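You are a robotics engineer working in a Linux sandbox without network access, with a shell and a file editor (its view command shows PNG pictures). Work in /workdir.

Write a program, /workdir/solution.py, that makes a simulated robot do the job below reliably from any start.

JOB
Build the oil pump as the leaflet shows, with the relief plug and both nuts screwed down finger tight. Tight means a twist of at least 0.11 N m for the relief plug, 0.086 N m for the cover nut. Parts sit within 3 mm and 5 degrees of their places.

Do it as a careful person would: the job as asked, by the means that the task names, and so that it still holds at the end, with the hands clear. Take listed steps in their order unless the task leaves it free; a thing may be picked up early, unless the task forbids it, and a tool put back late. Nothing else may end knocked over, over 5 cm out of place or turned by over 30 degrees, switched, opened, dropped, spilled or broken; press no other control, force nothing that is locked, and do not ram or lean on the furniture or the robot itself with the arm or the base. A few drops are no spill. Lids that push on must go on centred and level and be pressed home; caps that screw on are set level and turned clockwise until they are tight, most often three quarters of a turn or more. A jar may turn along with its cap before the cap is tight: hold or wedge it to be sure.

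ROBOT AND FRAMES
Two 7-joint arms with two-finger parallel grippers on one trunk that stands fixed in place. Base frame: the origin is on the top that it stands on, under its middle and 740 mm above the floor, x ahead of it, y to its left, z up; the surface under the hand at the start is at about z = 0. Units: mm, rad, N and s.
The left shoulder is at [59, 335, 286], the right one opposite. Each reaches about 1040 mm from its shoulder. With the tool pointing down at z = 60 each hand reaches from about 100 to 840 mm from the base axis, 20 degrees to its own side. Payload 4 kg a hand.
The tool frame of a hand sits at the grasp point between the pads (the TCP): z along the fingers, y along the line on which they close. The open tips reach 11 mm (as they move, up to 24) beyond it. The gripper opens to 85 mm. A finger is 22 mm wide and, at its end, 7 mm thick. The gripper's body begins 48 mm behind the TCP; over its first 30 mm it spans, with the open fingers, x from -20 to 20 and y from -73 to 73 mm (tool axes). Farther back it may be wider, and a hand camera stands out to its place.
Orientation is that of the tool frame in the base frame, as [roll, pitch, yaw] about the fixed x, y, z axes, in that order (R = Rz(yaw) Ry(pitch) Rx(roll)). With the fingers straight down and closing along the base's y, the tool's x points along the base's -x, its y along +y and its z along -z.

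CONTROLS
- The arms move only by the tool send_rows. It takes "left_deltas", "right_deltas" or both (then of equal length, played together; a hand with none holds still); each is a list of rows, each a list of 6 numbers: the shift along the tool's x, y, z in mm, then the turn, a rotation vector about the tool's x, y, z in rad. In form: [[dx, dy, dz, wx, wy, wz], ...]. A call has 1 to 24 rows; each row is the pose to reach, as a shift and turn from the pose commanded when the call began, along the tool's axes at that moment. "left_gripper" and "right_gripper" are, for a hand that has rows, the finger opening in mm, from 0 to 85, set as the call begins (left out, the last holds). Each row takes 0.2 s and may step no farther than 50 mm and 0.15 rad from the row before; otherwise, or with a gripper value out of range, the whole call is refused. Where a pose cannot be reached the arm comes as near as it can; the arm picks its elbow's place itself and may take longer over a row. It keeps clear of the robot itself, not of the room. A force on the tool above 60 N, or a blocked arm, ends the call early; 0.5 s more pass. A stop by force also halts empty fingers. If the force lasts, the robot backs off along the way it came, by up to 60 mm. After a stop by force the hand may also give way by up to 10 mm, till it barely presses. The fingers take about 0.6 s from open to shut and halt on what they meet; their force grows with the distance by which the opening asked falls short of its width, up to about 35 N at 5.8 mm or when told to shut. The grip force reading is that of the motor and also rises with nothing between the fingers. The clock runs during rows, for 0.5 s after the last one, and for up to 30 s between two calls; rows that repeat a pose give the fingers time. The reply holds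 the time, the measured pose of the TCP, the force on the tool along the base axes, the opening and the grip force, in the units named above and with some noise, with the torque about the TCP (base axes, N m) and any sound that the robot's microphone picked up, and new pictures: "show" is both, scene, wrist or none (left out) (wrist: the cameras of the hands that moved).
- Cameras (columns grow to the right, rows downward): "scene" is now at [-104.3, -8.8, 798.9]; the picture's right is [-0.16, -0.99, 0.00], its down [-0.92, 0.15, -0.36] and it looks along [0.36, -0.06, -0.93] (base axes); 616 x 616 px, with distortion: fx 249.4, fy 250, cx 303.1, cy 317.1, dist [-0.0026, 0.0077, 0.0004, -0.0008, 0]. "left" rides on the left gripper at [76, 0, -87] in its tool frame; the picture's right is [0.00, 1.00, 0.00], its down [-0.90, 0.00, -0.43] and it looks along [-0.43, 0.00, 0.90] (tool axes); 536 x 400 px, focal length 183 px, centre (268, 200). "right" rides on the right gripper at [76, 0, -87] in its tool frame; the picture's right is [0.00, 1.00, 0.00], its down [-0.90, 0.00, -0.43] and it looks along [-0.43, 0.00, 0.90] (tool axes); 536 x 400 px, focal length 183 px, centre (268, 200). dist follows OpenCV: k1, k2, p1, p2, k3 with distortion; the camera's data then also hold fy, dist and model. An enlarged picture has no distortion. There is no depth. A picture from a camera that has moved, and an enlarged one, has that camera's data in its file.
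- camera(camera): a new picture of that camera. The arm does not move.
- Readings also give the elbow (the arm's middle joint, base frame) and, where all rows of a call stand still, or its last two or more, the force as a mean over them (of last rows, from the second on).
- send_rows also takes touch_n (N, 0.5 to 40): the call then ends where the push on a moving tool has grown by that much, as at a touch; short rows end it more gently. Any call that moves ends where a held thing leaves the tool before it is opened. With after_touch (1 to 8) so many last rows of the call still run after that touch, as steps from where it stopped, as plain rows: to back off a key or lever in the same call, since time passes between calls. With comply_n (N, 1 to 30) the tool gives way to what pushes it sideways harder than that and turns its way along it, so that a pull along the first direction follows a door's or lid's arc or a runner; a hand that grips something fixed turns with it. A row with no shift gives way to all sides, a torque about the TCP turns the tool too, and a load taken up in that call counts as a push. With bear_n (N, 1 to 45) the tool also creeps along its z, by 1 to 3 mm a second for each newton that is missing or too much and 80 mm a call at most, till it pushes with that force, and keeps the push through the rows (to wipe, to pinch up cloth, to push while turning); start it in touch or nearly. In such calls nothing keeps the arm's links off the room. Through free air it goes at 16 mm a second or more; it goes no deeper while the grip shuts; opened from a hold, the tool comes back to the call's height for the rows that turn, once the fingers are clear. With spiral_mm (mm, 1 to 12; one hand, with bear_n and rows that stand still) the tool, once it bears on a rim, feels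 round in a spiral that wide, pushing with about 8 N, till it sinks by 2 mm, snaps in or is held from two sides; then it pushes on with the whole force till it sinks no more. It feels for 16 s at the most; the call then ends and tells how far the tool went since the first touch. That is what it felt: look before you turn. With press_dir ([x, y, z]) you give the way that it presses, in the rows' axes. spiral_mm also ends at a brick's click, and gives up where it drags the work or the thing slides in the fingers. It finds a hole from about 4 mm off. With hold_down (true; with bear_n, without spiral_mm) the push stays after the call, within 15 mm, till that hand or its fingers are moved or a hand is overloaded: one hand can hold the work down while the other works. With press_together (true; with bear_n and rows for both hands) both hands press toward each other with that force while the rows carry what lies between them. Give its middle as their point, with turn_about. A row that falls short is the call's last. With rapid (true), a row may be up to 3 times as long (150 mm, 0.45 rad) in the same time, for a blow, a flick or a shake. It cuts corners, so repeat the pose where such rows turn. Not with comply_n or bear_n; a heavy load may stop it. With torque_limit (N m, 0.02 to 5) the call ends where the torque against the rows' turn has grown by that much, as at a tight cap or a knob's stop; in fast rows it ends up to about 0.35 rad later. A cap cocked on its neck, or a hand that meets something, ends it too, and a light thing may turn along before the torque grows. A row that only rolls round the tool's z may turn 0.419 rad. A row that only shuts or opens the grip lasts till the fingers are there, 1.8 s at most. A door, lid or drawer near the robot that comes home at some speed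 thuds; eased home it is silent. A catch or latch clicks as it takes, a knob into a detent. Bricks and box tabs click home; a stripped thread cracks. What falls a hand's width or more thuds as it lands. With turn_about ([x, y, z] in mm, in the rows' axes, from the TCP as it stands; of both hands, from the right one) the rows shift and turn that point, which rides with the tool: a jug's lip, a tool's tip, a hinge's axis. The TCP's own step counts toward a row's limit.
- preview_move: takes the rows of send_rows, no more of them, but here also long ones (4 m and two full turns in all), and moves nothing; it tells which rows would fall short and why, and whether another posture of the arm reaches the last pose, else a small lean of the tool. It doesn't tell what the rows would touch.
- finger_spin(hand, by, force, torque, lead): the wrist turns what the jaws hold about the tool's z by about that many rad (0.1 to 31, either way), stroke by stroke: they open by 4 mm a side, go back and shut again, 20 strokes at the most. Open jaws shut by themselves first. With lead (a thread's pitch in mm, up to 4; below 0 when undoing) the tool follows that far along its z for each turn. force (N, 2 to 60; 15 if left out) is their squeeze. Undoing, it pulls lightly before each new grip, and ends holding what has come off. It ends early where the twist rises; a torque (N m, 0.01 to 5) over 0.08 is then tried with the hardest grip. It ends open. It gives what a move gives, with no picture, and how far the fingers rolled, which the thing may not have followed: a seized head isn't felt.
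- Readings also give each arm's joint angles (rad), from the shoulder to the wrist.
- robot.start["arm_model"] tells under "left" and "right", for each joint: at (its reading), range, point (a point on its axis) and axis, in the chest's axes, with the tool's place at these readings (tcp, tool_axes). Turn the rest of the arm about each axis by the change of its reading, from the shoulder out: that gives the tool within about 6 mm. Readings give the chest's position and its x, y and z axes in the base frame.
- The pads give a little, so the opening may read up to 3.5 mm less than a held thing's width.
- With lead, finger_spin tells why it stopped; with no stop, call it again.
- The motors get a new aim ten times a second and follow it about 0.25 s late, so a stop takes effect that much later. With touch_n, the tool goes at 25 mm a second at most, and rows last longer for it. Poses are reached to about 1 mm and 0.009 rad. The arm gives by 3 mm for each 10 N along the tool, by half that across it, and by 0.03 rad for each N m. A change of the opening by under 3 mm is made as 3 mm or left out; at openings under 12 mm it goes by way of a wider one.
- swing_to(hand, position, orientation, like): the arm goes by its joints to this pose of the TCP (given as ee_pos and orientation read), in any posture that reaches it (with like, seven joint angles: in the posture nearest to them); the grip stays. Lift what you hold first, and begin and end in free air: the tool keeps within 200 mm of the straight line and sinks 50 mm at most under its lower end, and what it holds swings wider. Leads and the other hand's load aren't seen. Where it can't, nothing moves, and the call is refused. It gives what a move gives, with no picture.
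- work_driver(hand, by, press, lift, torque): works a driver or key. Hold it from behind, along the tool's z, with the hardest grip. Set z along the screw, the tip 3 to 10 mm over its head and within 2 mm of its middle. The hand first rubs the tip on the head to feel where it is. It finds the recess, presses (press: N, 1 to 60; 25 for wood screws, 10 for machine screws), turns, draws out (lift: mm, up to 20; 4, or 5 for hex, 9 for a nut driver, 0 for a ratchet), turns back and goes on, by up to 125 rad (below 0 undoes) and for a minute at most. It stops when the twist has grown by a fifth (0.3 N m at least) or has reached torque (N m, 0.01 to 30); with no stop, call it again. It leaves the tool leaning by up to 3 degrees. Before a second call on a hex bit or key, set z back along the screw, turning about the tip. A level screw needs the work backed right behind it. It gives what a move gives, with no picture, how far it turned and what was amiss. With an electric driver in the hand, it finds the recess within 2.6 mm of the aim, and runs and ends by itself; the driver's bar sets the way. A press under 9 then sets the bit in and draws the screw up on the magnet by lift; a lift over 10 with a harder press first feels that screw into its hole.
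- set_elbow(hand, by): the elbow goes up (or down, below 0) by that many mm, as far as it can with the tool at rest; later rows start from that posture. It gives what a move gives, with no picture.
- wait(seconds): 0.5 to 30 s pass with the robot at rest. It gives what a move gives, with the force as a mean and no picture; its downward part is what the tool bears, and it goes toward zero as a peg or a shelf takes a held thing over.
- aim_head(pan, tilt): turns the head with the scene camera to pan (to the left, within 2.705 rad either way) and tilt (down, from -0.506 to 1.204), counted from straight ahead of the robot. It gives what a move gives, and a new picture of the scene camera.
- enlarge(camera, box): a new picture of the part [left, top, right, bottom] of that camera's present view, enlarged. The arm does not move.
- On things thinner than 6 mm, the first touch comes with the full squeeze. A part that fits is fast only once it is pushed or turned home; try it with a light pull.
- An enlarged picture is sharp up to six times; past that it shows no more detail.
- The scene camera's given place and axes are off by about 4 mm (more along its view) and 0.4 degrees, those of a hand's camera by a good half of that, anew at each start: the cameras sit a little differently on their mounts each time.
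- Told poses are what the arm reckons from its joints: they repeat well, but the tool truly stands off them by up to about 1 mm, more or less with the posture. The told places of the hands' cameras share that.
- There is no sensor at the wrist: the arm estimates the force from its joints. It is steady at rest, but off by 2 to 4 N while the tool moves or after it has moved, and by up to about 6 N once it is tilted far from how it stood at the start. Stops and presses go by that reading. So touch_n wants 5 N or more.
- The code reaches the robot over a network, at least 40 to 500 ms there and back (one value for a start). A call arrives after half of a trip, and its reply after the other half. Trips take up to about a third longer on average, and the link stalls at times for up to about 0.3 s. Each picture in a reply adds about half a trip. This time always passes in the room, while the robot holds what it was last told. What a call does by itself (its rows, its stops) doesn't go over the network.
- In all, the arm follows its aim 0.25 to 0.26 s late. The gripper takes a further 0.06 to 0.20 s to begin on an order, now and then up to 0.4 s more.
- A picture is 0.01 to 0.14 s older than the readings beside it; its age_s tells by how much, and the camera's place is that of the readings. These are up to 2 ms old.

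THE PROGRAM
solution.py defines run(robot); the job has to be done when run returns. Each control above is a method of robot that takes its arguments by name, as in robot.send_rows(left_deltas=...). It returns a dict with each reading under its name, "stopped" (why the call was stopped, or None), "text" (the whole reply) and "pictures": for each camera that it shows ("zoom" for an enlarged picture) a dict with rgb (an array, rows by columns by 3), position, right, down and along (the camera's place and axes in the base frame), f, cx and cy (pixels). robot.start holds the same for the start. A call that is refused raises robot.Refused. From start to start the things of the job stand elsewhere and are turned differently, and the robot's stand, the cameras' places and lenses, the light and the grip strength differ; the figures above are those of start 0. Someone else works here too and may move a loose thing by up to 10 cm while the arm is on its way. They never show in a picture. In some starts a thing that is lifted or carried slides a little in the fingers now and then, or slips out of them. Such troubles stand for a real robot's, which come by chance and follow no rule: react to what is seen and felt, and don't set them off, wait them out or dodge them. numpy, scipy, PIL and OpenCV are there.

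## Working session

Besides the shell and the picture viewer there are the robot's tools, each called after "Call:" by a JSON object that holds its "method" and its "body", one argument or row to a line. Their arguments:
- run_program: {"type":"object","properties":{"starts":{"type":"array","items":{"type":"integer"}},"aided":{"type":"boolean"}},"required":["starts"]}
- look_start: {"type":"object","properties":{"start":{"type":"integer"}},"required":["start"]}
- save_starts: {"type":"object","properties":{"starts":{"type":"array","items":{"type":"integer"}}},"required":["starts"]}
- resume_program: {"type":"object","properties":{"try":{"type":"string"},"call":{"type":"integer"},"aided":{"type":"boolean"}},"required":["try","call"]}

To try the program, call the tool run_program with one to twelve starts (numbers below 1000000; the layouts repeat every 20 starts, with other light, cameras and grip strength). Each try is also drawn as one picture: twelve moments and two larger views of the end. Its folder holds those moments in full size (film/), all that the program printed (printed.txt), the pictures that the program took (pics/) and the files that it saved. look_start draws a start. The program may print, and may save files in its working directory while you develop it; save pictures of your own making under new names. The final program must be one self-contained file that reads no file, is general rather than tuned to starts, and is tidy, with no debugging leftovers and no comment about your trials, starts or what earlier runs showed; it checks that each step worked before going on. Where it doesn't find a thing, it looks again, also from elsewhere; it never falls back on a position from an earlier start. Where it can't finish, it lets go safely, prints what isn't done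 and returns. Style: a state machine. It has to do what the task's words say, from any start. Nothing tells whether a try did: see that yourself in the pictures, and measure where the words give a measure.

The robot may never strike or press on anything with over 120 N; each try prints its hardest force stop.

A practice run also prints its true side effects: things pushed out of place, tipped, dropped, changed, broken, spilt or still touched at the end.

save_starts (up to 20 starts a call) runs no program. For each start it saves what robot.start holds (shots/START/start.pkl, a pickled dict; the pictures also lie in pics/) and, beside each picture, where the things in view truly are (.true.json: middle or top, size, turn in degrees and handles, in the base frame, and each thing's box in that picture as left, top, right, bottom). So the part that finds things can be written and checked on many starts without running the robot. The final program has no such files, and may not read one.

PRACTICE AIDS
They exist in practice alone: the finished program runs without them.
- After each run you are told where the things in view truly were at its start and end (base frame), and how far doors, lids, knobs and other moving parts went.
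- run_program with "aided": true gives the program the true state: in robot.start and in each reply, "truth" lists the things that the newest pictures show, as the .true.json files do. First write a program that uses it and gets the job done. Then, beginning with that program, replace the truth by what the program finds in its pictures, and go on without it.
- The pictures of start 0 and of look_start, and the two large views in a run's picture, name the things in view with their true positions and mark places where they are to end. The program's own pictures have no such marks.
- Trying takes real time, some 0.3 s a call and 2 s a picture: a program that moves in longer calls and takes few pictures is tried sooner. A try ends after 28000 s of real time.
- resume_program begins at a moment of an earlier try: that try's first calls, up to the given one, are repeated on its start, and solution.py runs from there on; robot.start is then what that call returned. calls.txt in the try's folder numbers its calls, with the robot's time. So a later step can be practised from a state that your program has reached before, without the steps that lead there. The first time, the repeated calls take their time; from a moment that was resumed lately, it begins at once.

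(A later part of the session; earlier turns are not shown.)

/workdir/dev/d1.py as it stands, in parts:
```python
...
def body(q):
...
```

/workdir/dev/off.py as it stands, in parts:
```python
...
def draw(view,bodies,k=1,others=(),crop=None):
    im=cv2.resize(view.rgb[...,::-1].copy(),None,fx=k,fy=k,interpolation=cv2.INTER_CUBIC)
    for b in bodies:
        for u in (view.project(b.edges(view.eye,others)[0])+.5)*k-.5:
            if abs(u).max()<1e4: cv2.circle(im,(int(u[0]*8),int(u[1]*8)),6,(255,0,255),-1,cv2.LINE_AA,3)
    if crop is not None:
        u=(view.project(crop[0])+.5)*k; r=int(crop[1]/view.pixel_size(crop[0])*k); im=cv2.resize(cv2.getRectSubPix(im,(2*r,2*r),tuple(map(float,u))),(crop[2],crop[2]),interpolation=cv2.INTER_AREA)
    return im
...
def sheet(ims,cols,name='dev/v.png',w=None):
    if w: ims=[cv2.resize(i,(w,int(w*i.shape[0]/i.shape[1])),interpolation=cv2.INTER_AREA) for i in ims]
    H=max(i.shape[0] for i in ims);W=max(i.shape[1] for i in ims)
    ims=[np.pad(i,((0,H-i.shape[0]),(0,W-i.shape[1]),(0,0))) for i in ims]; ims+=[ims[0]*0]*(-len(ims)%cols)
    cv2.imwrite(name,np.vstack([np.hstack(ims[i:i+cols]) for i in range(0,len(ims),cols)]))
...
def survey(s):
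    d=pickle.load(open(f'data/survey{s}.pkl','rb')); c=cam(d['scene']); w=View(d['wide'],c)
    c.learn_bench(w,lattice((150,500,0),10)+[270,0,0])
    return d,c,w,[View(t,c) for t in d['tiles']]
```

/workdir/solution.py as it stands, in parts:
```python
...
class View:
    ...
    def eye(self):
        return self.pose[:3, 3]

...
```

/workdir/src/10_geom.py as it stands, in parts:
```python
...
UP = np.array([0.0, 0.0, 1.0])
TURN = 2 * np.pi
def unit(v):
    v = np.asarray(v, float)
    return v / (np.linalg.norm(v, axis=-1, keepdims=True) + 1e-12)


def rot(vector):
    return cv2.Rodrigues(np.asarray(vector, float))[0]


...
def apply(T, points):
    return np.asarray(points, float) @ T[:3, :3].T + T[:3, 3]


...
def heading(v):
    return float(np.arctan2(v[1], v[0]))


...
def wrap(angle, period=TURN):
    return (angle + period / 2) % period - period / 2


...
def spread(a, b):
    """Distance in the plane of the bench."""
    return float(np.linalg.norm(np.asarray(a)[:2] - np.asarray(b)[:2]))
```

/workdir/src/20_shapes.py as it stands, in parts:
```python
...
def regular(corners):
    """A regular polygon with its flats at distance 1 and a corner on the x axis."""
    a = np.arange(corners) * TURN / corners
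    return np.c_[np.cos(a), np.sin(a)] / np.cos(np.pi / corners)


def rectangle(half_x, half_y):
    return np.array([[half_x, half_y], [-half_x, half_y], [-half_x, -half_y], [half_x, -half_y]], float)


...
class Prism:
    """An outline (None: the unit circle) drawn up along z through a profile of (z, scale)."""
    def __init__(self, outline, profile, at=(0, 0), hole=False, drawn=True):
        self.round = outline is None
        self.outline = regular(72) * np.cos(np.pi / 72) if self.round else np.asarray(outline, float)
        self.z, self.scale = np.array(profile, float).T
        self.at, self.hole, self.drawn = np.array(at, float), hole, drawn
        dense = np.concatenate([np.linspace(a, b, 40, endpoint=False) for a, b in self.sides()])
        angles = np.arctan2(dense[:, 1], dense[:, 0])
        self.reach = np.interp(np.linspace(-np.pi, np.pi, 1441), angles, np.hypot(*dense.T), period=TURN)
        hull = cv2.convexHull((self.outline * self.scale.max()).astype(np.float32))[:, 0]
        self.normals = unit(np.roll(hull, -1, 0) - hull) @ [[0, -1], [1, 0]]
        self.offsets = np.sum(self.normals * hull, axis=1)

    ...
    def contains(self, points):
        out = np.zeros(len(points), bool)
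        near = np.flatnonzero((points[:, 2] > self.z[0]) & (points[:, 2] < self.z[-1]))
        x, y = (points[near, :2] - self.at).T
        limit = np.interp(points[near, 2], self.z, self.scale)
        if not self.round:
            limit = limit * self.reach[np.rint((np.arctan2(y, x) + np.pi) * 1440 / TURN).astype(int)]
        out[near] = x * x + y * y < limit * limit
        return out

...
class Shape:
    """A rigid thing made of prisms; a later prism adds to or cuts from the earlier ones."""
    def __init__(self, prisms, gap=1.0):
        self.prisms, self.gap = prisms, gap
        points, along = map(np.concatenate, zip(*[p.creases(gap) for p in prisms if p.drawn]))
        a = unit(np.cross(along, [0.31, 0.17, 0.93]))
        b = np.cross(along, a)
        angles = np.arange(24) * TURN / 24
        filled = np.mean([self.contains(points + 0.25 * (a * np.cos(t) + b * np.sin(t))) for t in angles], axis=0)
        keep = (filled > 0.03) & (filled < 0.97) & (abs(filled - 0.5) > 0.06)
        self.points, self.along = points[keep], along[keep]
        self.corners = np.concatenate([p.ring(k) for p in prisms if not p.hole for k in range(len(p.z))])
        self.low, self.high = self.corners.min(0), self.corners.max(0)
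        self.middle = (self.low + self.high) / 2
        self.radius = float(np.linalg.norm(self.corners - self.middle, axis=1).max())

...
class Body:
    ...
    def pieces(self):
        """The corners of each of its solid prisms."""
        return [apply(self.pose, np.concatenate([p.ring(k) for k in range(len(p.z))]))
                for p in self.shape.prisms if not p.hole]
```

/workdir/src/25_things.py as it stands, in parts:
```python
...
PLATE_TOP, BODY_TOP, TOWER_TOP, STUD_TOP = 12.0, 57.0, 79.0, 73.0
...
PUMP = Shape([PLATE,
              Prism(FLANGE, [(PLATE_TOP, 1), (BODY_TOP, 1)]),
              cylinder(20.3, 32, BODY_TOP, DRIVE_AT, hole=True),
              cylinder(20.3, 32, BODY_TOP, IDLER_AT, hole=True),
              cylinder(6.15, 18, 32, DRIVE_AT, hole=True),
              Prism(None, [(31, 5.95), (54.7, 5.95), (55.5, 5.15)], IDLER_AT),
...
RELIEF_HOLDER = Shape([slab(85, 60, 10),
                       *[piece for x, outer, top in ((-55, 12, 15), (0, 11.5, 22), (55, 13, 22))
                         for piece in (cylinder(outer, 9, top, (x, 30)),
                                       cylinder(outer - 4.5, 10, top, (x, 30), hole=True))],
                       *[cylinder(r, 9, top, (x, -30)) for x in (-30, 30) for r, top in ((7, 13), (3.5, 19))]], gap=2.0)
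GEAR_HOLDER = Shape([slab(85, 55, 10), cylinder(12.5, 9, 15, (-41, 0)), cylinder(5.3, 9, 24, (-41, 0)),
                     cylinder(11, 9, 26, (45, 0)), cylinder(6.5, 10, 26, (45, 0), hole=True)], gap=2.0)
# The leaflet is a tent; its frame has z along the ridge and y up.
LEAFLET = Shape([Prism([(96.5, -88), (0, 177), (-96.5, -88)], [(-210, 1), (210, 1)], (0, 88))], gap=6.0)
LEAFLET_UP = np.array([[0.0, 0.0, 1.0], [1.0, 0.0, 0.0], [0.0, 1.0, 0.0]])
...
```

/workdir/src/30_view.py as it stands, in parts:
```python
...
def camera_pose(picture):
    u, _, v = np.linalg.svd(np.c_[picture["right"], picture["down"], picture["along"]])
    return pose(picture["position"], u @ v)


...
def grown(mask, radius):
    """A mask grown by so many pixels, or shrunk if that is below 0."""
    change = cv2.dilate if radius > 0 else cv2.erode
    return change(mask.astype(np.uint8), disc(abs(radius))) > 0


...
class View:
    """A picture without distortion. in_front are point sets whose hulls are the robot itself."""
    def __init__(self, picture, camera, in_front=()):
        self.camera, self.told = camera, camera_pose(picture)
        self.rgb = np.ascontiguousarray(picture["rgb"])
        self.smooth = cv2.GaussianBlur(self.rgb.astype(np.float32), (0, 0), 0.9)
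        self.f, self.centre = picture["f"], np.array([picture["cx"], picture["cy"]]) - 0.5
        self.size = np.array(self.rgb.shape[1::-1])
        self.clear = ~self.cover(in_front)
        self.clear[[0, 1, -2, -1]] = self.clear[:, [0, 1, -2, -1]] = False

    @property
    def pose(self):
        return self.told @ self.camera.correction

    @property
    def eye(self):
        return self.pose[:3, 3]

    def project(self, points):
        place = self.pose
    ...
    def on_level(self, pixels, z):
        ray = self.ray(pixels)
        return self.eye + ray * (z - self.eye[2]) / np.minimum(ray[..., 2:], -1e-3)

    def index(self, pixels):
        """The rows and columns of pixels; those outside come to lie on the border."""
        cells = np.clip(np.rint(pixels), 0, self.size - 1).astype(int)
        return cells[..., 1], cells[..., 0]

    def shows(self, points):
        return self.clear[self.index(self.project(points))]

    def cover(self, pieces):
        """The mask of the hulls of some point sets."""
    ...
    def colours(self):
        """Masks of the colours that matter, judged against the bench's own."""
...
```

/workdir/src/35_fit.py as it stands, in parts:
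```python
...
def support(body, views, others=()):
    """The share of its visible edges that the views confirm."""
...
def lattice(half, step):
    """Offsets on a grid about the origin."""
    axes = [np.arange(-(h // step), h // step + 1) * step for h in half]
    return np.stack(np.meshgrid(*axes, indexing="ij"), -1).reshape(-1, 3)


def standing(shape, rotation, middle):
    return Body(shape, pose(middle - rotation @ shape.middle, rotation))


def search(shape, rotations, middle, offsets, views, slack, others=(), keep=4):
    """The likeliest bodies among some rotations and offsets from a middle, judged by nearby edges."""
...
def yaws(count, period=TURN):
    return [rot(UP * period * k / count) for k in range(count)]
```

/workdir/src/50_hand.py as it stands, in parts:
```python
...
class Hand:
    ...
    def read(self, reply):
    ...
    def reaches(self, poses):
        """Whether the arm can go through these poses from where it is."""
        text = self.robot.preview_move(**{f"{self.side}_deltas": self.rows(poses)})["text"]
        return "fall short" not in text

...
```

View /workdir/dev/v.png

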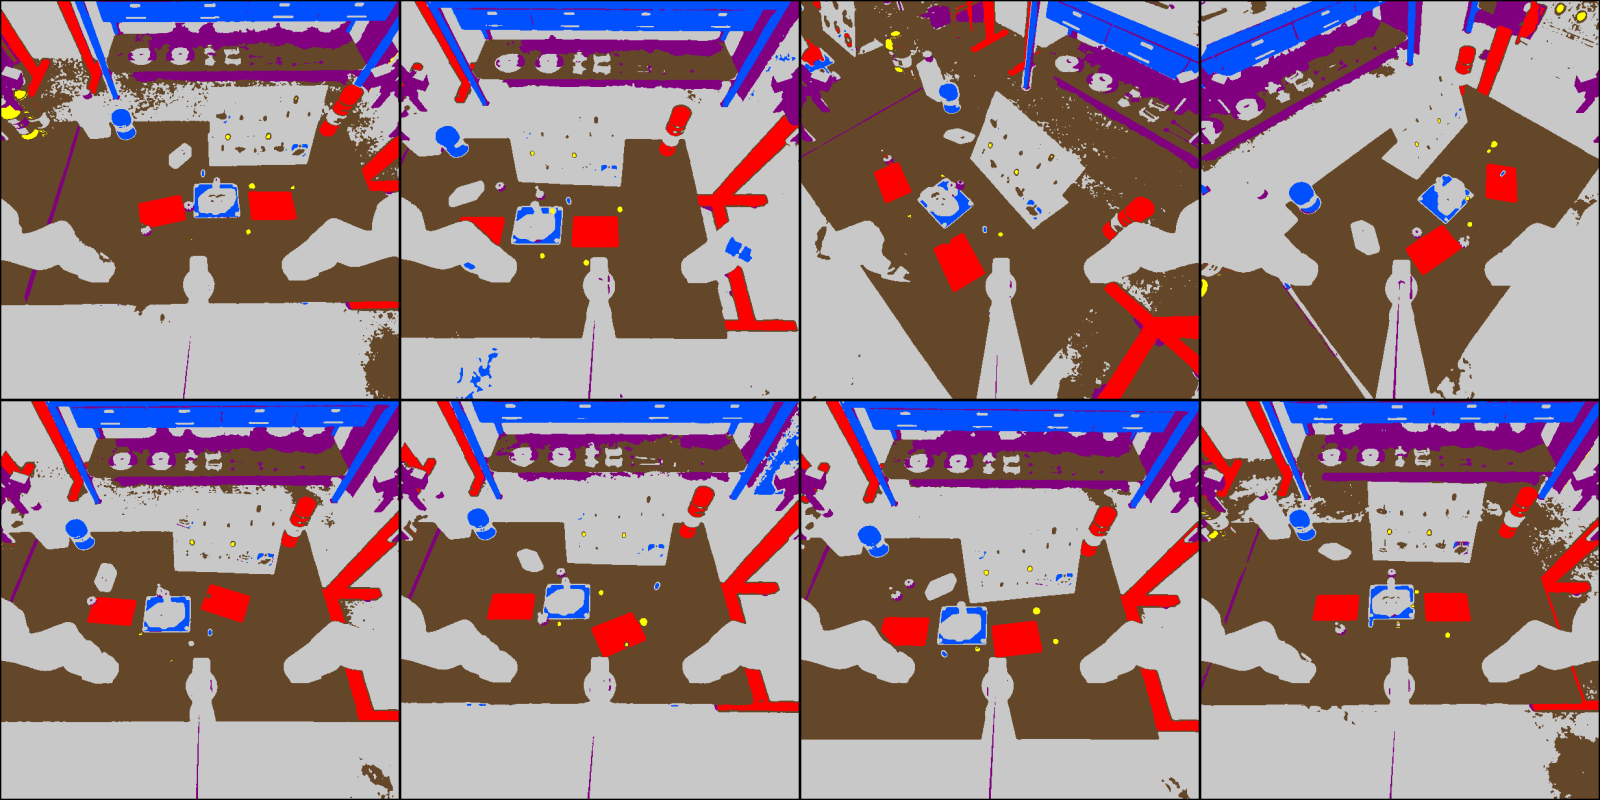

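```bash
cd /workdir && cat > src/40_find.py <<'E'
# ----------------------------------------------------------------------------- finding the big things

def blobs(view, mask, level_z, least, most):
    """The regions of a mask whose hulls cover least to most mm2 at a level, as (middle, area, mask)."""
    count, labels, stats, _ = cv2.connectedComponentsWithStats(mask.astype(np.uint8))
    for k in range(1, count):
        if stats[k, cv2.CC_STAT_AREA] < 8:
            continue
        region = labels == k
        corners = view.on_level(cv2.convexHull(cv2.findNonZero(region.astype(np.uint8)))[:, 0], level_z)
        moments = cv2.moments(corners[:, :2].astype(np.float32))
        if least <= moments["m00"] <= most:
            middle = np.array([moments["m10"] / moments["m00"], moments["m01"] / moments["m00"], level_z])
            yield middle, moments["m00"], region


def best_fit(bodies, views, reaches, doubt, others=()):
    """The best supported of some bodies after fitting each, as (support, body)."""
    fitted = [fit(fit(body, views, reaches[:2], doubt, others), views, reaches[1:], doubt, others) for body in bodies]
    return max(((support(body, views, others), body) for body in fitted), key=lambda entry: entry[0], default=(0, None))


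def find_pump(view):
    """The pump, by its blue plate."""
    blue = grown(grown(view.colours["blue"], 4), -4)
    guesses = []
    for middle, _, _ in blobs(view, blue, PLATE_TOP, 8000, 45000):
        if 0 < middle[0] < 800 and abs(middle[1]) < 800:
            guesses += search(PUMP, yaws(60), np.r_[middle[:2], PUMP.middle[2]], lattice((36, 36, 0), 4), [view], 3.5)
    return best_fit(guesses, [view], (8, 5, 4, 3), FLAT)


def find_leaflet(view, pump):
    """The leaflet, which stands within sight of the pump."""
    guesses = []
    for block in lattice((480, 480, 0), 240):
        middle = np.r_[pump.middle[:2], 132.5] + block
        if middle[0] > 0:
            guesses += search(LEAFLET, [R @ LEAFLET_UP for R in yaws(45, np.pi)], middle,
                              lattice((120, 120, 0), 12), [view], 7.0, keep=1)
    papery = [body for body in guesses
              if np.mean(view.colours["grey"][view.cover(body.pieces())]) > 0.8 and spread(body.middle, pump.middle) > 150]
    return best_fit(papery, [view], (16, 10, 6, 4), (20, 20, 0.01, 1e-4, 1e-4, 0.2))


def find_holders(views, near, others):
    """The red holders within reach of a point."""
    holders = []
    spots = [(area, middle) for view in views
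             for middle, area, _ in blobs(view, view.colours["red"], 10.0, 4000, 26000) if spread(middle, near) < 480]
    for _, middle in sorted(spots, key=lambda spot: -spot[0]):
        if any(spread(middle, holder.middle) < 90 for holder in holders):
            continue
        view = max(views, key=lambda view: view.shows(middle + lattice((100, 100, 0), 20)).sum())
        guesses = [guess for shape in (RELIEF_HOLDER, GEAR_HOLDER)
                   for guess in search(shape, yaws(90), np.r_[middle[:2], shape.middle[2]], lattice((48, 48, 0), 4),
                                       [view], 3.0, others, keep=4)]
        quality, holder = best_fit(guesses, [view], (6, 4, 2, 1.5), FLAT, others)
        if quality > 0.3:
            holders.append(holder)
    return holders


E
cat > dev/t1.py <<'E'
exec(open('dev/off.py').read())
np.set_printoptions(precision=1,suppress=True,linewidth=250)
ims=[]
for s in map(int,sys.argv[1:]):
    d,c,w,ts=survey(s); tr={t['name']:t for t in d['truth']}
    t0=time.time(); q,pump=find_pump(w); t1=time.time(); ql,leaf=find_leaflet(w,pump); t2=time.time()
    hs=find_holders(ts,pump.middle,[pump,leaf]); t3=time.time()
    L=tr['leaflet']
    print(s,f'pump {q:.2f}',pump.pose[:2,3],round(np.degrees(heading(pump.pose[:3,0]))),f'leaf {ql:.2f}',leaf.middle-L['centre'],round(wrap(np.degrees(heading(leaf.axis))-L['yaw'],180),1),end=' ')
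    for h in hs:
        t=tr.get('relief valve holder' if h.shape is RELIEF_HOLDER else 'pump gear holder')
        print('RG'[h.shape is GEAR_HOLDER],f'{max(support(h,[v]) for v in ts):.2f}',(h.middle-t['centre'])[:2] if t else '?',round(wrap(np.degrees(heading(h.pose[:3,0]))-t['yaw'],360),1) if t else '',end=' ')
    print(np.diff([t0,t1,t2,t3]),flush=True)
    pickle.dump(dict(pump=pump.pose,leaf=leaf.pose,holders=[(h.shape is GEAR_HOLDER,h.pose) for h in hs]),open(f'data/fix{s}.pkl','wb'))
E
export OMP_NUM_THREADS=1 OPENBLAS_NUM_THREADS=1; (python3 dev/t1.py 0 1 2 3 4 5 6 7 8 9 > /tmp/a.txt 2>&1 & python3 dev/t1.py 10 11 12 13 14 15 16 17 18 19 > /tmp/b.txt 2>&1; wait); cat /tmp/a.txt /tmp/b.txt
```

```text
0 pump 0.80 [308.7 -65.2] -89 leaf 0.50 [50.5  6.8 -0.5] -4.3 R 0.76 [10.4  3.6] 0.5 G 0.75 [6.8 6.7] 0.3 [1.3 1.2 2.5]
1 pump 0.80 [303.2 -75.4] -90 leaf 0.72 [39.9 -5.8 -0.5] 0.4 R 0.74 [ 4.1 -5.8] 0.3 G 0.71 [ 2.8 -5.3] 0.3 [1.2 1.2 2.7]
2 pump 0.78 [ 305.9 -172.2] -90 leaf 0.52 [37.   0.7 -0.5] -0.4 G 0.82 [ 5.7 -0.4] 0.3 R 0.67 [ 5.  -1.6] -0.2 [1.1 1.1 2.4]
3 pump 0.77 [ 294.8 -169.6] -90 leaf 0.51 [113.5 -67.1  -0.5] 14.3 R 0.68 [-6.3  2.8] 0.4 G 0.80 ?  [1.2 1.1 2.3]
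4 pump 0.79 [297.2  27.3] -90 leaf 0.71 [42.  -4.5 -0.5] -3.8 R 0.70 [-4.9 -1.5] -0.5 G 0.64 [-1.6 -3.5] -0.6 [1.1 1.1 2.6]
5 pump 0.81 [302.3  30.8] -90 leaf 0.71 [42.7  1.8 -0.5] -3.4 R 0.76 [3.1 0.5] 0.1 G 0.78 [1.1 1.4] 0.3 [1.2 1.2 2.5]
6 pump 0.78 [202.9 136.3] -90 leaf 0.63 [39.   8.3 -0.5] -4.3 R 0.72 [1.4 5.9] 0.1 G 0.82 [3.4 7.4] 0.1 [1.2 0.9 2.5]
7 pump 0.77 [290.  132.1] -90 leaf 0.68 [33.   6.7 -0.5] -1.7 R 0.71 [-10.9   3.1] -0.2 G 0.74 [-9.3  2.1] 0.0 [1.2 1.2 2.5]
8 pump 0.81 [304.6  29.7] -90 leaf 0.68 [27.3 -3.2 -0.5] -2.4 R 0.63 [4. 1.] -0.4 G 0.67 [ 5.1 -0.1] -0.5 [1.2 1.2 2.4]
9 pump 0.75 [204.3 230.8] -90 leaf 0.63 [46.4 -3.4 -0.5] 1.9 R 0.79 [2.8 1.1] -0.4 G 0.54 [-24.3 -27.7] 89.5 [1.2 0.9 2.5]
10 pump 0.82 [305.8 -71.9] -90 leaf 0.71 [42.8 -0.2 -0.5] 0.1 R 0.70 [ 4.8 -1.2] -0.1 G 0.72 [ 6.9 -1.1] -0.6 [1.2 1.2 2.6]
11 pump 0.81 [305.6 227.3] -136 leaf 0.45 [ 14.4 -23.7  -0.5] -1.1 G 0.71 [ 2.9 -6.9] -0.8 R 0.72 ?  [0.7 1.2 2.7]
12 pump 0.78 [296.6 134.7] -90 leaf 0.51 [123.5 -38.   -0.5] -26.7 R 0.57 [-4.3  8.4] -0.3 G 0.64 [-6.   2.1] 0.9 [1.2 1.1 2.4]
13 pump 0.80 [ 325.7 -198.8] -45 leaf 0.79 [ 314.2 -586.    -0.5] -76.8 R 0.72 [-7.7 -8.1] -0.7 G 0.71 ?  [1.1 1.2 2.3]
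14 pump 0.80 [248.4 123.3] -90 leaf 0.71 [40.7 -6.9 -0.5] -3.4 R 0.69 [-1.2 -5.8] -0.4 G 0.72 [-2.5 -7.3] 0.0 [1.1 1.1 2.6]
15 pump 0.79 [300.8  32.9] -90 leaf 0.71 [40.2  2.9 -0.5] -2.6 R 0.73 [0.7 2.5] 0.3 G 0.78 [1.2 4.9] -0.0 [1.2 1.1 2.4]
16 pump 0.76 [304.9 128.5] -90 leaf 0.57 [ 5.3 -1.1 -0.5] 9.2 R 0.77 [ 2.8 -1.8] -0.0 G 0.75 [ 5.3 -0.3] 0.2 [1.2 1.2 2.5]
17 pump 0.80 [303.2 132. ] -90 leaf 0.70 [34.6  2.7 -0.5] -6.3 R 0.71 [2.4 2.4] -0.4 G 0.76 [3.7 1.5] -0.0 [1.2 1.2 2.6]
18 pump 0.73 [243.1 175.8] -90 leaf 0.68 [18.8  1.5 -0.5] -9.8 R 0.58 [-8.3 -1.8] -0.5 G 0.59 [ -6.7 -10. ] -179.6 [1.2 1.2 2.5]
19 pump 0.75 [295.4 -69.9] -89 leaf 0.69 [43.1  0.3 -0.5] 0.4 R 0.65 [-3.9  2.6] 0.2 G 0.60 [-4.6 -2.5] 1.1 [1.2 1.1 2.4]
```

```bash
cd /workdir && python3 - <<'E'
exec(open('dev/off.py').read())
ims=[]
for s in (0,3,11,13,18,12):
    d,c,w,ts=survey(s); tr={t['name']:t for t in d['truth']}; L=tr['leaflet']; print(L)
    b=standing(LEAFLET,rot(UP*np.radians(L['yaw']+90))@LEAFLET_UP@np.eye(3),np.array(L['centre']))
    b=standing(LEAFLET,rot(UP*np.radians(L['yaw']))@LEAFLET_UP,np.array(L['centre']))
    ims.append(draw(w,[b],3,crop=(np.array(L['centre']),330,600)))
sheet(ims,3)
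E
```

```text
{'name': 'leaflet', 'centre': [581.0, -255.0, 133.0], 'size': [420.0, 193.0, 265.0], 'yaw': -89.0, 'tilt': 0, 'foot_top_z': [0.0, 265.0]}
{'name': 'leaflet', 'centre': [594.0, -357.0, 133.0], 'size': [420.0, 193.0, 265.0], 'yaw': -82.0, 'tilt': 0, 'foot_top_z': [0.0, 265.0]}
{'name': 'leaflet', 'centre': [426.0, -66.0, 133.0], 'size': [420.0, 193.0, 265.0], 'yaw': -142.0, 'tilt': 0, 'foot_top_z': [0.0, 265.0]}
{'name': 'leaflet', 'centre': [653.0, -117.0, 133.0], 'size': [420.0, 193.0, 265.0], 'yaw': -37.0, 'tilt': 0, 'foot_top_z': [0.0, 265.0]}
{'name': 'leaflet', 'centre': [552.0, 143.0, 133.0], 'size': [420.0, 193.0, 265.0], 'yaw': -84.0, 'tilt': 0, 'foot_top_z': [0.0, 265.0]}
{'name': 'leaflet', 'centre': [561.0, -88.0, 133.0], 'size': [420.0, 193.0, 265.0], 'yaw': -88.0, 'tilt': 0, 'foot_top_z': [0.0, 265.0]}
```

View /workdir/dev/v.png

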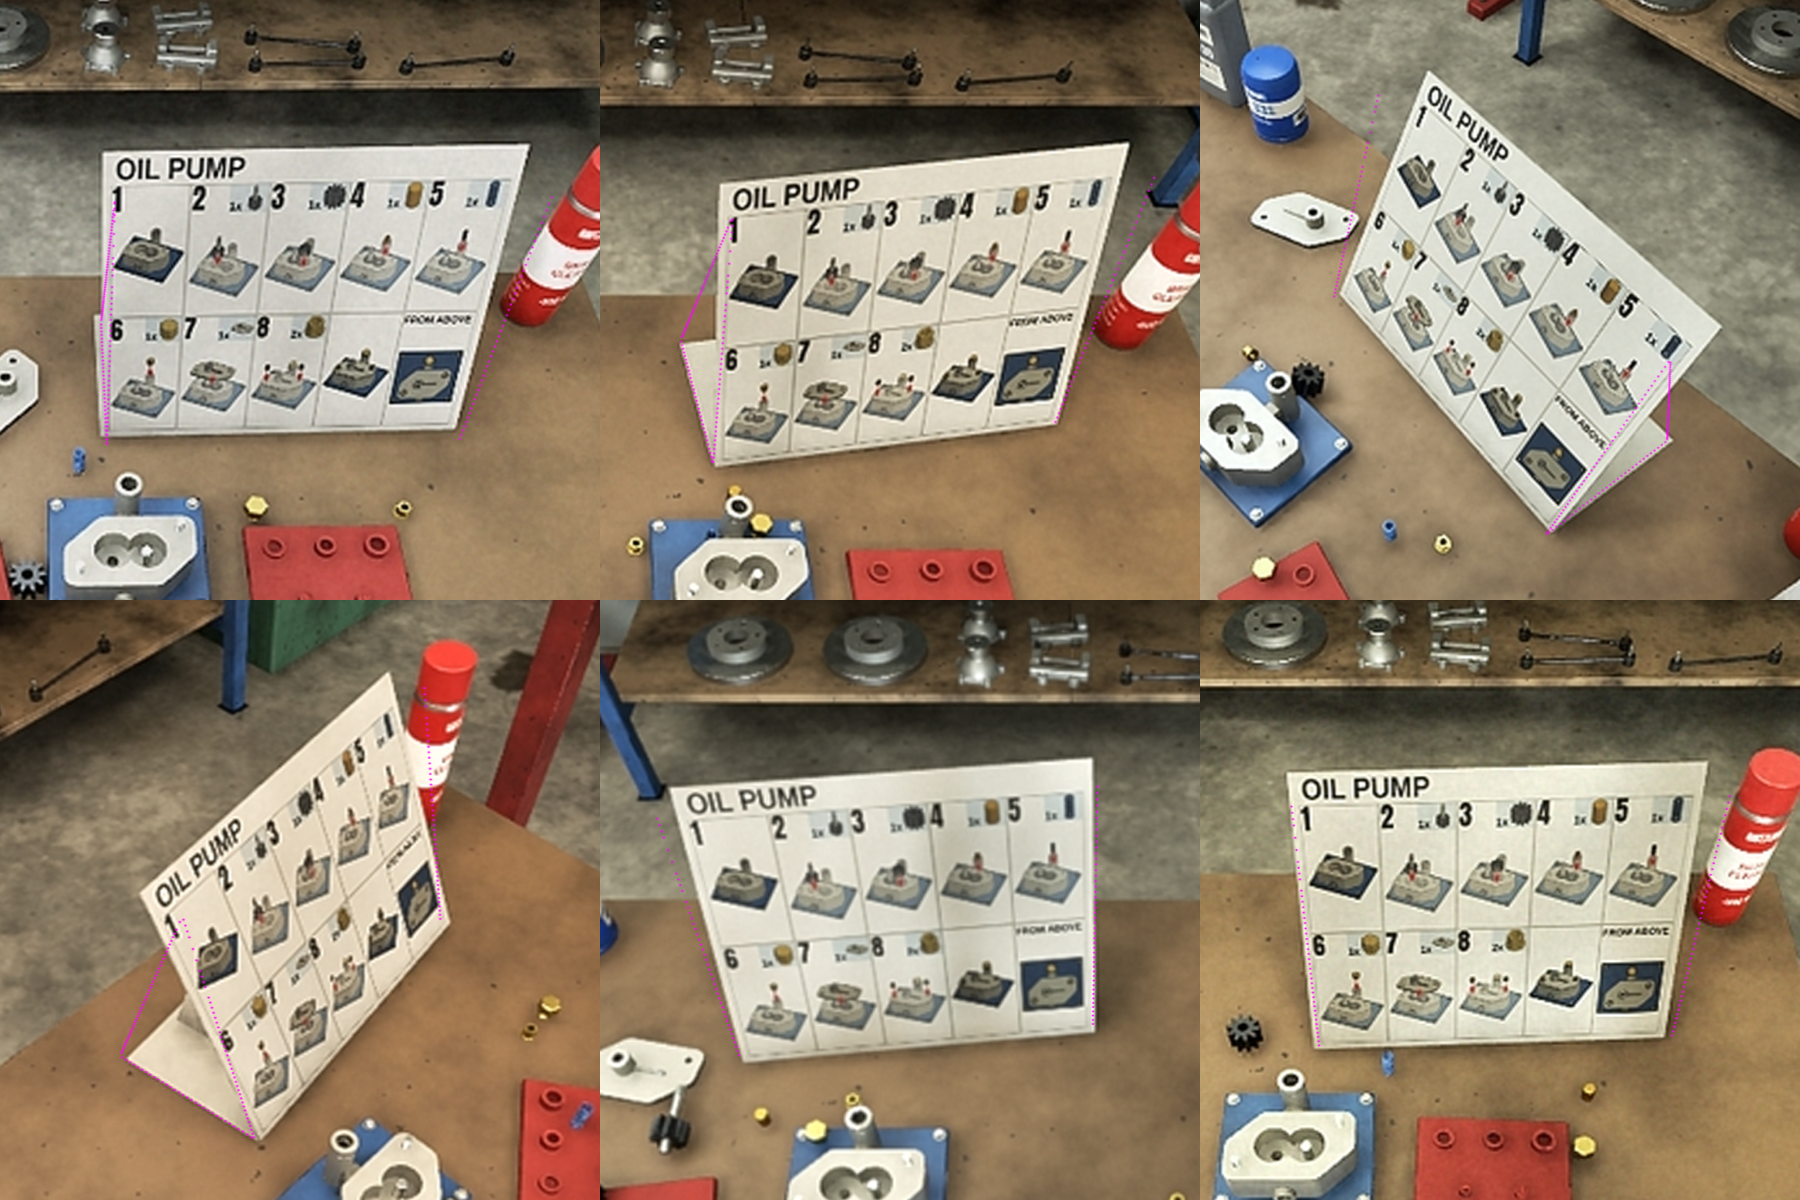

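```bash
cd /workdir && python3 - <<'E'
s=open('src/25_things.py').read()
s=s.replace('''# The leaflet is a tent; its frame has z along the ridge and y up.
LEAFLET = Shape([Prism([(96.5, -88), (0, 177), (-96.5, -88)], [(-210, 1), (210, 1)], (0, 88))], gap=6.0)''','''# The leaflet is a board that leans back over its foot; its frame has z along the ridge and y up.
LEAFLET = Shape([Prism([(64.5, -88), (64.5, 177), (-128.5, -88)], [(-210, 1), (210, 1)], (32, 88))], gap=6.0)''')
open('src/25_things.py','w').write(s)
s=open('src/20_shapes.py').read()
s=s.replace("points + 0.25 * (a * np.cos(t) + b * np.sin(t))","points + 0.25 * gap * (a * np.cos(t) + b * np.sin(t))")
s=s.replace("np.linspace(a, b, 40, endpoint=False)","np.linspace(a, b, 200, endpoint=False)").replace("1441","5761").replace("* 1440 /","* 5760 /")
open('src/20_shapes.py','w').write(s)
s=open('src/40_find.py').read()
s=s.replace('''[R @ LEAFLET_UP for R in yaws(45, np.pi)]''','''facing''').replace('''    guesses = []
    for block in lattice((480''','''    facing = [pump.pose[:3, :3] @ rot(UP * turn) @ LEAFLET_UP for turn in np.arange(-1.0, 1.01, 0.05)]
    guesses = []
    for block in lattice((480''').replace('stands within sight of the pump','faces the pump')
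open('src/40_find.py','w').write(s)
E
sed -i 's/t2=time.time()/t2=time.time()/' dev/t1.py
export OMP_NUM_THREADS=1 OPENBLAS_NUM_THREADS=1; (python3 dev/t1.py 0 1 2 3 4 5 6 7 8 9 > /tmp/a.txt 2>&1 & python3 dev/t1.py 10 11 12 13 14 15 16 17 18 19 > /tmp/b.txt 2>&1; wait); cat /tmp/a.txt /tmp/b.txt | cut -c1-130
```

```text
0 pump 0.81 [308.7 -65.2] -89 leaf 0.54 [14.8  7.8 -0.5] 0.5 R 0.76 [10.2  3.6] 0.5 G 0.77 [6.7 6.7] 0.4 [1.3 1.4 2.8]
1 pump 0.80 [303.3 -75.5] -90 leaf 0.52 [ 9.  -4.1 -0.5] 0.2 R 0.74 [ 3.9 -5.8] 0.4 G 0.71 [ 2.5 -5.3] 0.5 [1.3 1.4 2.7]
2 pump 0.77 [ 305.9 -172.2] -90 leaf 0.49 [ 32.7 -19.8  -0.5] -3.6 G 0.84 [ 5.6 -0.4] 0.3 R 0.69 [ 4.9 -1.7] 0.1 [1.3 1.3 2.6]
3 pump 0.77 [ 294.8 -169.7] -90 leaf 0.41 [-2.1 -5.4 -0.5] 0.4 R 0.68 [-6.3  2.8] 0.3 G 0.80 ?  [1.2 1.3 2.6]
4 pump 0.79 [297.2  27.3] -90 leaf 0.38 [ 20.9 -12.7  -0.5] -6.9 R 0.71 [-4.9 -1.5] -0.5 G 0.65 [-1.7 -3.5] -0.6 [1.2 1.3 2.6]
5 pump 0.81 [302.3  30.7] -90 leaf 0.55 [29.5  6.6 -0.5] 2.5 R 0.77 [3.1 0.5] 0.2 G 0.79 [1.  1.4] 0.3 [1.2 1.3 2.7]
6 pump 0.78 [202.9 136.4] -90 leaf 0.52 [165.7 -41.8  -0.5] -7.2 R 0.73 [1.5 5.9] 0.2 G 0.85 [3.3 7.4] 0.1 [1.2 1.  2.7]
7 pump 0.77 [290.1 132.1] -90 leaf 0.48 [-14.8  -1.8  -0.5] -3.6 R 0.73 [-10.9   3.1] -0.2 G 0.75 [-9.3  2.1] 0.0 [1.3 1.4 2.7]
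8 pump 0.81 [304.7  29.7] -90 leaf 0.44 [ 6.4 -3.5 -0.5] -3.8 R 0.65 [3.8 1.1] -0.7 G 0.69 [ 4.8 -0.2] -0.5 [1.2 1.3 2.6]
9 pump 0.75 [204.3 230.8] -90 leaf 0.56 [ 6.5 -2.7 -0.5] -0.2 R 0.80 [2.9 1.2] -0.6 G 0.75 [5.6 1.6] -0.2 [1.2 1.  2.6]
10 pump 0.82 [305.8 -71.9] -90 leaf 0.65 [ 20.  -12.1  -0.5] -3.4 R 0.72 [ 4.8 -1.1] -0.1 G 0.72 [ 6.7 -1.1] -0.4 [1.3 1.4 2.7]
11 pump 0.81 [305.2 227.1] -135 leaf 0.44 [ 5.2 -5.9 -0.5] -0.3 G 0.71 [ 3.1 -6.9] -0.8 R 0.74 ?  [0.7 1.4 2.7]
12 pump 0.78 [296.6 134.7] -90 leaf 0.60 [-1.7  8.2 -0.5] 0.4 R 0.60 [-4.2  8.6] -0.1 G 0.63 [-5.4  1.5] 1.0 [1.3 1.4 2.6]
13 pump 0.80 [ 325.7 -198.8] -45 leaf 0.40 [69.1 -4.4 -0.5] -6.8 R 0.73 [-7.6 -8. ] -0.6 G 0.70 ?  [1.2 1.3 2.6]
14 pump 0.79 [248.4 123.3] -90 leaf 0.56 [ 0.9 -3.5 -0.5] 0.6 R 0.70 [-1.2 -5.9] -0.1 G 0.74 [-2.6 -7.2] -0.0 [1.2 1.3 2.5]
15 pump 0.79 [300.8  32.9] -90 leaf 0.57 [ 5.9  5.4 -0.5] 0.3 R 0.73 [0.6 2.5] 0.3 G 0.78 [1.2 4.9] -0.0 [1.2 1.3 2.5]
16 pump 0.75 [304.9 128.5] -90 leaf 0.48 [  8.  -10.1  -0.5] 0.4 R 0.77 [ 2.7 -1.8] -0.1 G 0.75 [ 5.3 -0.3] 0.2 [1.2 1.3 2.7]
17 pump 0.80 [303.2 132.1] -90 leaf 0.59 [-12.    1.9  -0.5] 2.7 R 0.72 [2.5 2.4] -0.4 G 0.78 [3.7 1.4] -0.1 [1.2 1.3 2.7]
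18 pump 0.72 [243.1 175.8] -90 leaf 0.56 [-8.5 -4.6 -0.5] -0.2 R 0.58 [-8.3 -1.8] -0.6 G 0.61 [-7.3 -5.5] 0.2 [1.2 1.4 2.6]
19 pump 0.74 [295.4 -69.9] -89 leaf 0.44 [23.   2.2 -0.5] 1.7 R 0.64 [-4.1  2.6] -0.0 G 0.61 [-4.8 -2.6] 0.8 [1.2 1.3 2.5]
```

```bash
cd /workdir && python3 - <<'E'
s=open('src/30_view.py').read()
s=s.replace('''        self.camera, self.told = camera, camera_pose(picture)
''','''        self.picture, self.camera, self.told = picture, camera, camera_pose(picture)
''')
s=s.replace('''    @property
    def pose(self):''','''    def of_mask(self, mask):
        """The same view with nothing in it but a mask."""
        view = View(dict(self.picture, rgb=np.dstack([mask * np.uint8(160)] * 3)), self.camera)
        view.clear = self.clear
        return view

    @property
    def pose(self):''')
open('src/30_view.py','w').write(s)
s=open('src/40_find.py').read()
a=s.index('def find_leaflet'); b=s.index('def find_holders')
s=s[:a]+'''def find_leaflet(view, pump):
    """The leaflet, which faces the pump, by its outline against the bench."""
    bench = grown(grown(view.colours["bench"], -3), 3)
    outline = view.of_mask(bench)
    facing = [pump.pose[:3, :3] @ rot(UP * turn) @ LEAFLET_UP for turn in np.arange(-1.0, 1.01, 0.05)]
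    guesses = []
    for block in lattice((480, 480, 0), 240):
        middle = np.r_[pump.middle[:2], LEAFLET.middle[1]] + block
        if middle[0] > 0:
            guesses += search(LEAFLET, facing, middle, lattice((120, 120, 0), 12), [outline], 7.0, keep=2)
    papery = [body for body in guesses if spread(body.middle, pump.middle) > 150
              and np.mean(view.colours["grey"][view.cover(body.pieces())]) > 0.8]
    return best_fit(papery, [outline], (16, 10, 6, 4), (20, 20, 0.01, 1e-4, 1e-4, 0.2))


'''+s[b:]
open('src/40_find.py','w').write(s)
E
export OMP_NUM_THREADS=1 OPENBLAS_NUM_THREADS=1; (python3 dev/t1.py 0 1 2 3 4 5 6 7 8 9 > /tmp/a.txt 2>&1 & python3 dev/t1.py 10 11 12 13 14 15 16 17 18 19 > /tmp/b.txt 2>&1; wait); cat /tmp/a.txt /tmp/b.txt | cut -c1-95
```

```text
0 pump 0.81 [308.7 -65.2] -89 leaf 0.36 [17.   6.4 -0.5] 0.5 R 0.76 [10.2  3.6] 0.5 G 0.77 [6.7
1 pump 0.80 [303.3 -75.5] -90 leaf 0.34 [10.4 -7.2 -0.5] 0.1 R 0.74 [ 3.9 -5.8] 0.4 G 0.71 [ 2.
2 pump 0.77 [ 305.9 -172.2] -90 leaf 0.37 [15.1 -3.1 -0.5] -0.8 G 0.84 [ 5.6 -0.4] 0.3 R 0.69 [
3 pump 0.77 [ 294.8 -169.7] -90 leaf 0.32 [-1.9  0.1 -0.5] 0.4 R 0.68 [-6.3  2.8] 0.3 G 0.80 ? 
4 pump 0.79 [297.2  27.3] -90 leaf 0.33 [-1.9 -6.7 -0.5] -1.3 R 0.71 [-4.9 -1.5] -0.5 G 0.65 [-
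5 pump 0.81 [302.3  30.7] -90 leaf 0.39 [27.8  8.  -0.5] 2.9 R 0.77 [3.1 0.5] 0.2 G 0.79 [1.  1
6 pump 0.78 [202.9 136.4] -90 leaf 0.38 [ 4.4  8.3 -0.5] -0.4 R 0.73 [1.5 5.9] 0.2 G 0.85 [3.3 
7 pump 0.77 [290.1 132.1] -90 leaf 0.41 [-8.1  0.9 -0.5] -0.4 R 0.73 [-10.9   3.1] -0.2 G 0.75 
8 pump 0.81 [304.7  29.7] -90 leaf 0.37 [ 7.6  0.3 -0.5] -0.2 R 0.65 [3.8 1.1] -0.7 G 0.69 [ 4.
9 pump 0.75 [204.3 230.8] -90 leaf 0.36 [ 5.  -4.2 -0.5] -0.2 R 0.80 [2.9 1.2] -0.6 G 0.75 [5.6
10 pump 0.82 [305.8 -71.9] -90 leaf 0.51 [13.2 -4.6 -0.5] -0.4 R 0.72 [ 4.8 -1.1] -0.1 G 0.72 [
11 pump 0.81 [305.2 227.1] -135 leaf 0.40 [ 5.7 -7.3 -0.5] -0.4 G 0.71 [ 3.1 -6.9] -0.8 R 0.74 
12 pump 0.78 [296.6 134.7] -90 leaf 0.41 [-2.9  8.2 -0.5] 0.4 R 0.60 [-4.2  8.6] -0.1 G 0.63 [-
13 pump 0.80 [ 325.7 -198.8] -45 leaf 0.31 [-5.7 -8.  -0.5] -0.6 R 0.73 [-7.6 -8. ] -0.6 G 0.70
14 pump 0.79 [248.4 123.3] -90 leaf 0.37 [ 0.9 -4.3 -0.5] 0.5 R 0.70 [-1.2 -5.9] -0.1 G 0.74 [-
15 pump 0.79 [300.8  32.9] -90 leaf 0.51 [ 8.8  2.9 -0.5] 0.1 R 0.73 [0.6 2.5] 0.3 G 0.78 [1.2 
16 pump 0.75 [304.9 128.5] -90 leaf 0.35 [ 6.4 -9.1 -0.5] 0.1 R 0.77 [ 2.7 -1.8] -0.1 G 0.75 [ 
17 pump 0.80 [303.2 132.1] -90 leaf 0.36 [ 6.7 -4.2 -0.5] 0.1 R 0.72 [2.5 2.4] -0.4 G 0.78 [3.7
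18 pump 0.72 [243.1 175.8] -90 leaf 0.37 [-8.6 -5.3 -0.5] -0.4 R 0.58 [-8.3 -1.8] -0.6 G 0.61 [
19 pump 0.74 [295.4 -69.9] -89 leaf 0.39 [-1.3  0.5 -0.5] 0.5 R 0.64 [-4.1  2.6] -0.0 G 0.61 [-
```

```bash
cd /workdir && python3 - <<'E'
s=open('src/40_find.py').read()
s=s.replace('''    outline = view.of_mask(bench)
''','''    outline = view.of_mask(bench)
    outline.clear = view.clear & view.cover([apply(pump.pose, rectangle(700, 480) @ np.eye(2, 3))])
''').replace("return best_fit(papery, [outline], (16, 10, 6, 4), (20, 20, 0.01, 1e-4, 1e-4, 0.2))","return best_fit(papery, [outline], (16, 10, 6, 4), (20, 20, 0.01, 1e-4, 1e-4, 0.2))")
open('src/40_find.py','w').write(s)
E
export OMP_NUM_THREADS=1 OPENBLAS_NUM_THREADS=1; (python3 dev/t1.py 0 1 2 3 4 5 6 7 8 9 > /tmp/a.txt 2>&1 & python3 dev/t1.py 10 11 12 13 14 15 16 17 18 19 > /tmp/b.txt 2>&1; wait); cat /tmp/a.txt /tmp/b.txt | cut -c1-88
```

```text
0 pump 0.81 [308.7 -65.2] -89 leaf 0.58 [17.1  6.4 -0.5] 0.5 R 0.76 [10.2  3.6] 0.5 G 0.
1 pump 0.80 [303.3 -75.5] -90 leaf 0.63 [10.5 -6.  -0.5] 0.1 R 0.74 [ 3.9 -5.8] 0.4 G 0.
2 pump 0.77 [ 305.9 -172.2] -90 leaf 0.57 [15.  -3.6 -0.5] -0.9 G 0.84 [ 5.6 -0.4] 0.3 R
3 pump 0.77 [ 294.8 -169.7] -90 leaf 0.56 [-1.9  0.1 -0.5] 0.4 R 0.68 [-6.3  2.8] 0.3 G 
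4 pump 0.79 [297.2  27.3] -90 leaf 0.59 [-1.8 -6.7 -0.5] -1.4 R 0.71 [-4.9 -1.5] -0.5 G 
5 pump 0.81 [302.3  30.7] -90 leaf 0.64 [ 7.  -4.1 -0.5] 0.1 R 0.77 [3.1 0.5] 0.2 G 0.79
6 pump 0.78 [202.9 136.4] -90 leaf 0.60 [ 4.4  8.3 -0.5] -0.4 R 0.73 [1.5 5.9] 0.2 G 0.8
7 pump 0.77 [290.1 132.1] -90 leaf 0.73 [-8.1  0.9 -0.5] -0.4 R 0.73 [-10.9   3.1] -0.2 
8 pump 0.81 [304.7  29.7] -90 leaf 0.65 [ 7.4  0.3 -0.5] -0.2 R 0.65 [3.8 1.1] -0.7 G 0.
9 pump 0.75 [204.3 230.8] -90 leaf 0.63 [ 5.  -4.2 -0.5] -0.2 R 0.80 [2.9 1.2] -0.6 G 0.
10 pump 0.82 [305.8 -71.9] -90 leaf 0.72 [13.1 -4.8 -0.5] -0.3 R 0.72 [ 4.8 -1.1] -0.1 G
11 pump 0.81 [305.2 227.1] -135 leaf 0.54 [ 5.4 -7.5 -0.5] -0.4 G 0.71 [ 3.1 -6.9] -0.8 
12 pump 0.78 [296.6 134.7] -90 leaf 0.70 [-2.9  8.1 -0.5] 0.4 R 0.60 [-4.2  8.6] -0.1 G 
13 pump 0.80 [ 325.7 -198.8] -45 leaf 0.47 [-5.7 -7.9 -0.5] -0.6 R 0.73 [-7.6 -8. ] -0.6
14 pump 0.79 [248.4 123.3] -90 leaf 0.63 [ 0.9 -4.4 -0.5] 0.5 R 0.70 [-1.2 -5.9] -0.1 G 
15 pump 0.79 [300.8  32.9] -90 leaf 0.54 [ 6.3  0.8 -0.5] -0.2 R 0.73 [0.6 2.5] 0.3 G 0.
16 pump 0.75 [304.9 128.5] -90 leaf 0.62 [ 6.4 -9.1 -0.5] 0.1 R 0.77 [ 2.7 -1.8] -0.1 G 
17 pump 0.80 [303.2 132.1] -90 leaf 0.65 [ 6.7 -4.2 -0.5] 0.1 R 0.72 [2.5 2.4] -0.4 G 0.
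18 pump 0.72 [243.1 175.8] -90 leaf 0.66 [-8.6 -5.4 -0.5] -0.4 R 0.58 [-8.3 -1.8] -0.6 G
19 pump 0.74 [295.4 -69.9] -89 leaf 0.70 [-1.3  0.6 -0.5] 0.5 R 0.64 [-4.1  2.6] -0.0 G 
```

```bash
cd /workdir && cat > src/45_gripper.py <<'E'
# ----------------------------------------------------------------------------- the gripper's shape

PAD_HALF, PAD_LENGTH = 11.0, 37.5
UPPER_ARM, FOREARM, WRIST_BACK = 420.8, 314.4, 310.0


def tip_reach(opening):
    """How far the finger tips reach beyond the TCP at an opening."""
    return np.sqrt(57.5 ** 2 - (opening / 2 - 5.7) ** 2) - 33.0


def box_skin(spans, step):
    axes = [np.linspace(a, b, int(abs(b - a) / step) + 2) for a, b in spans]
    grid = np.stack(np.meshgrid(*axes, indexing="ij"), -1)
    skin = np.ones(grid.shape[:3], bool)
    skin[1:-1, 1:-1, 1:-1] = False
    return grid[skin]


def tube_skin(a, b, radius, step):
    side = unit(np.cross(b - a, [0.31, 0.93, 0.17]))
    ring = regular(int(TURN * radius / step) + 4) @ [side, np.cross(unit(b - a), side)] * radius
    return (np.linspace(a, b, int(np.linalg.norm(b - a) / step) + 2)[:, None] + ring).reshape(-1, 3)


@lru_cache(maxsize=None)
def gripper_pieces(opening):
    """The convex pieces of a hand in its tool frame, each as points on its skin and the gap that they need."""
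    half, tip = opening / 2, tip_reach(opening)
    finger = [(PAD_HALF, (0, 7), (-PAD_LENGTH, 0), 2.5, 0.0), (9, (7, 13), (-PAD_LENGTH, -4.5), 3.5, 0.0),
              (19, (0, 14), (-58, -38), 6, 1.0), (14, (13, 21), (-45, -30), 6, 1.0), (14, (14, 32), (-60, -41), 6, 1.0)]
    pieces = [(box_skin([(-x, x), side * (half + np.array(y)), tip + np.array(z)], step), gap)
              for side in (-1, 1) for x, y, z, step, gap in finger]
    return pieces + [(box_skin([(-20, 20), (-66, 66), (-78, min(tip - 57, -40))], 10), 3.0),
                     (box_skin([(40, 95), (-25, 25), (-113, -75)], 12), 5.0),
                     (box_skin([(-60, -37), (-25, 25), (-115, -75)], 12), 5.0),
                     (tube_skin(-75 * UP, -125 * UP, 41, 12), 5.0),
                     (tube_skin(-125 * UP, -185 * UP, 58, 20), 8.0),
                     (tube_skin(-185 * UP, -360 * UP, 50, 25), 10.0)]


@lru_cache(maxsize=None)
def gripper_skin(opening):
    pieces = gripper_pieces(opening)
    return np.concatenate([p for p, _ in pieces]), np.concatenate([np.full(len(p), gap) for p, gap in pieces])


E
python3 - <<'E'
exec(open('dev/off.py').read())
d,c,w,ts=survey(15); v=View(d['scene'],c)
def outline(v,pieces,k=1):
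    im=cv2.resize(v.rgb[...,::-1].copy(),None,fx=k,fy=k,interpolation=cv2.INTER_CUBIC)
    for p in pieces:
        m=v.cover([p]); cs,_=cv2.findContours(cv2.resize(m.astype('u1'),None,fx=k,fy=k),0,1); cv2.drawContours(im,cs,-1,(0,255,0))
    return im
P=[]
for s,(T,el) in d['q'].items():
    sh=np.array([59,335*(1 if s=='left' else -1),286.]); wr=T[:3,3]-310*T[:3,2]
    P+=[tube_skin(sh*[1,1,0],sh+50*UP,50,20),tube_skin(sh,el,55,20),tube_skin(el,wr,50,20)]+[apply(T,p) for p,_ in gripper_pieces(85)]
P+=[tube_skin(np.zeros(3),10*UP,55,20),box_skin([(-40,40),(-30,30),(0,300)],50)]
ims=[outline(v,P,2)[250:1000]]
e=pickle.load(open('runs/004_start0/e1.pkl','rb')); print(type(e), e.keys() if hasattr(e,'keys') else [ (x.keys() if hasattr(x,'keys') else type(x)) for x in e[:2]], len(e))
cv2.imwrite('dev/v.png',ims[0])
E
cat dev/e1.py
```

```text
<class 'list'> [dict_keys(['position', 'right', 'down', 'along', 'f', 'cx', 'cy', 'age_s', 'rgb', 'tcp', 'R', 'w', 'hand', 'q']), dict_keys(['position', 'right', 'down', 'along', 'f', 'cx', 'cy', 'age_s', 'rgb', 'tcp', 'R', 'w', 'hand', 'q'])] 15
def run(robot):
    a=Arm(robot,'right'); l=Arm(robot,'left')
    l.swing([300,480,330],down(0)); l.st('l')
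    P=np.array([305,-85,50.]); pics=[]
    a.move([305,-85,300],down(0)); a.st('up')
    for yaw,off,z in [(0,0,130),(0,76,130),(0.8,20,130),(1.5,20,130),(1.5,60,130),(-0.8,20,130),(-1.5,20,130),(-1.5,60,130),(0,-40,130),(0,76,190)]:
        R=down(yaw); p=np.r_[P[:2],z]-R[:,0]*off
        a.move(p,R); a.st('view')
        a.take(a.r.wait(seconds=0.5))
        pics.append(a.zoom(P,70)); a.st(' after'); print('   ',a.q)
    a.move([305,-85,130],down(0)); a.st('m')
    for i in range(3):
        a.fine([305,-85,130],down(0),1); a.st('fine')
    for dx in (0.3,0.6,0.9,0.6,0.3,0):
        a.move([305+dx,-85,130]+(a.cp-a.p)*0,None,hold=1); a.st('small')
    r=robot.camera(camera='right')
    for w in (60,40,20,10,0):
        a.grip(w,3); a.st('grip'); pics.append(a.zoom(a.p+a.R[:,2]*10,45))
    print(a.rep['text'])
    pickle.dump(pics,open('e1.pkl','wb'))
```

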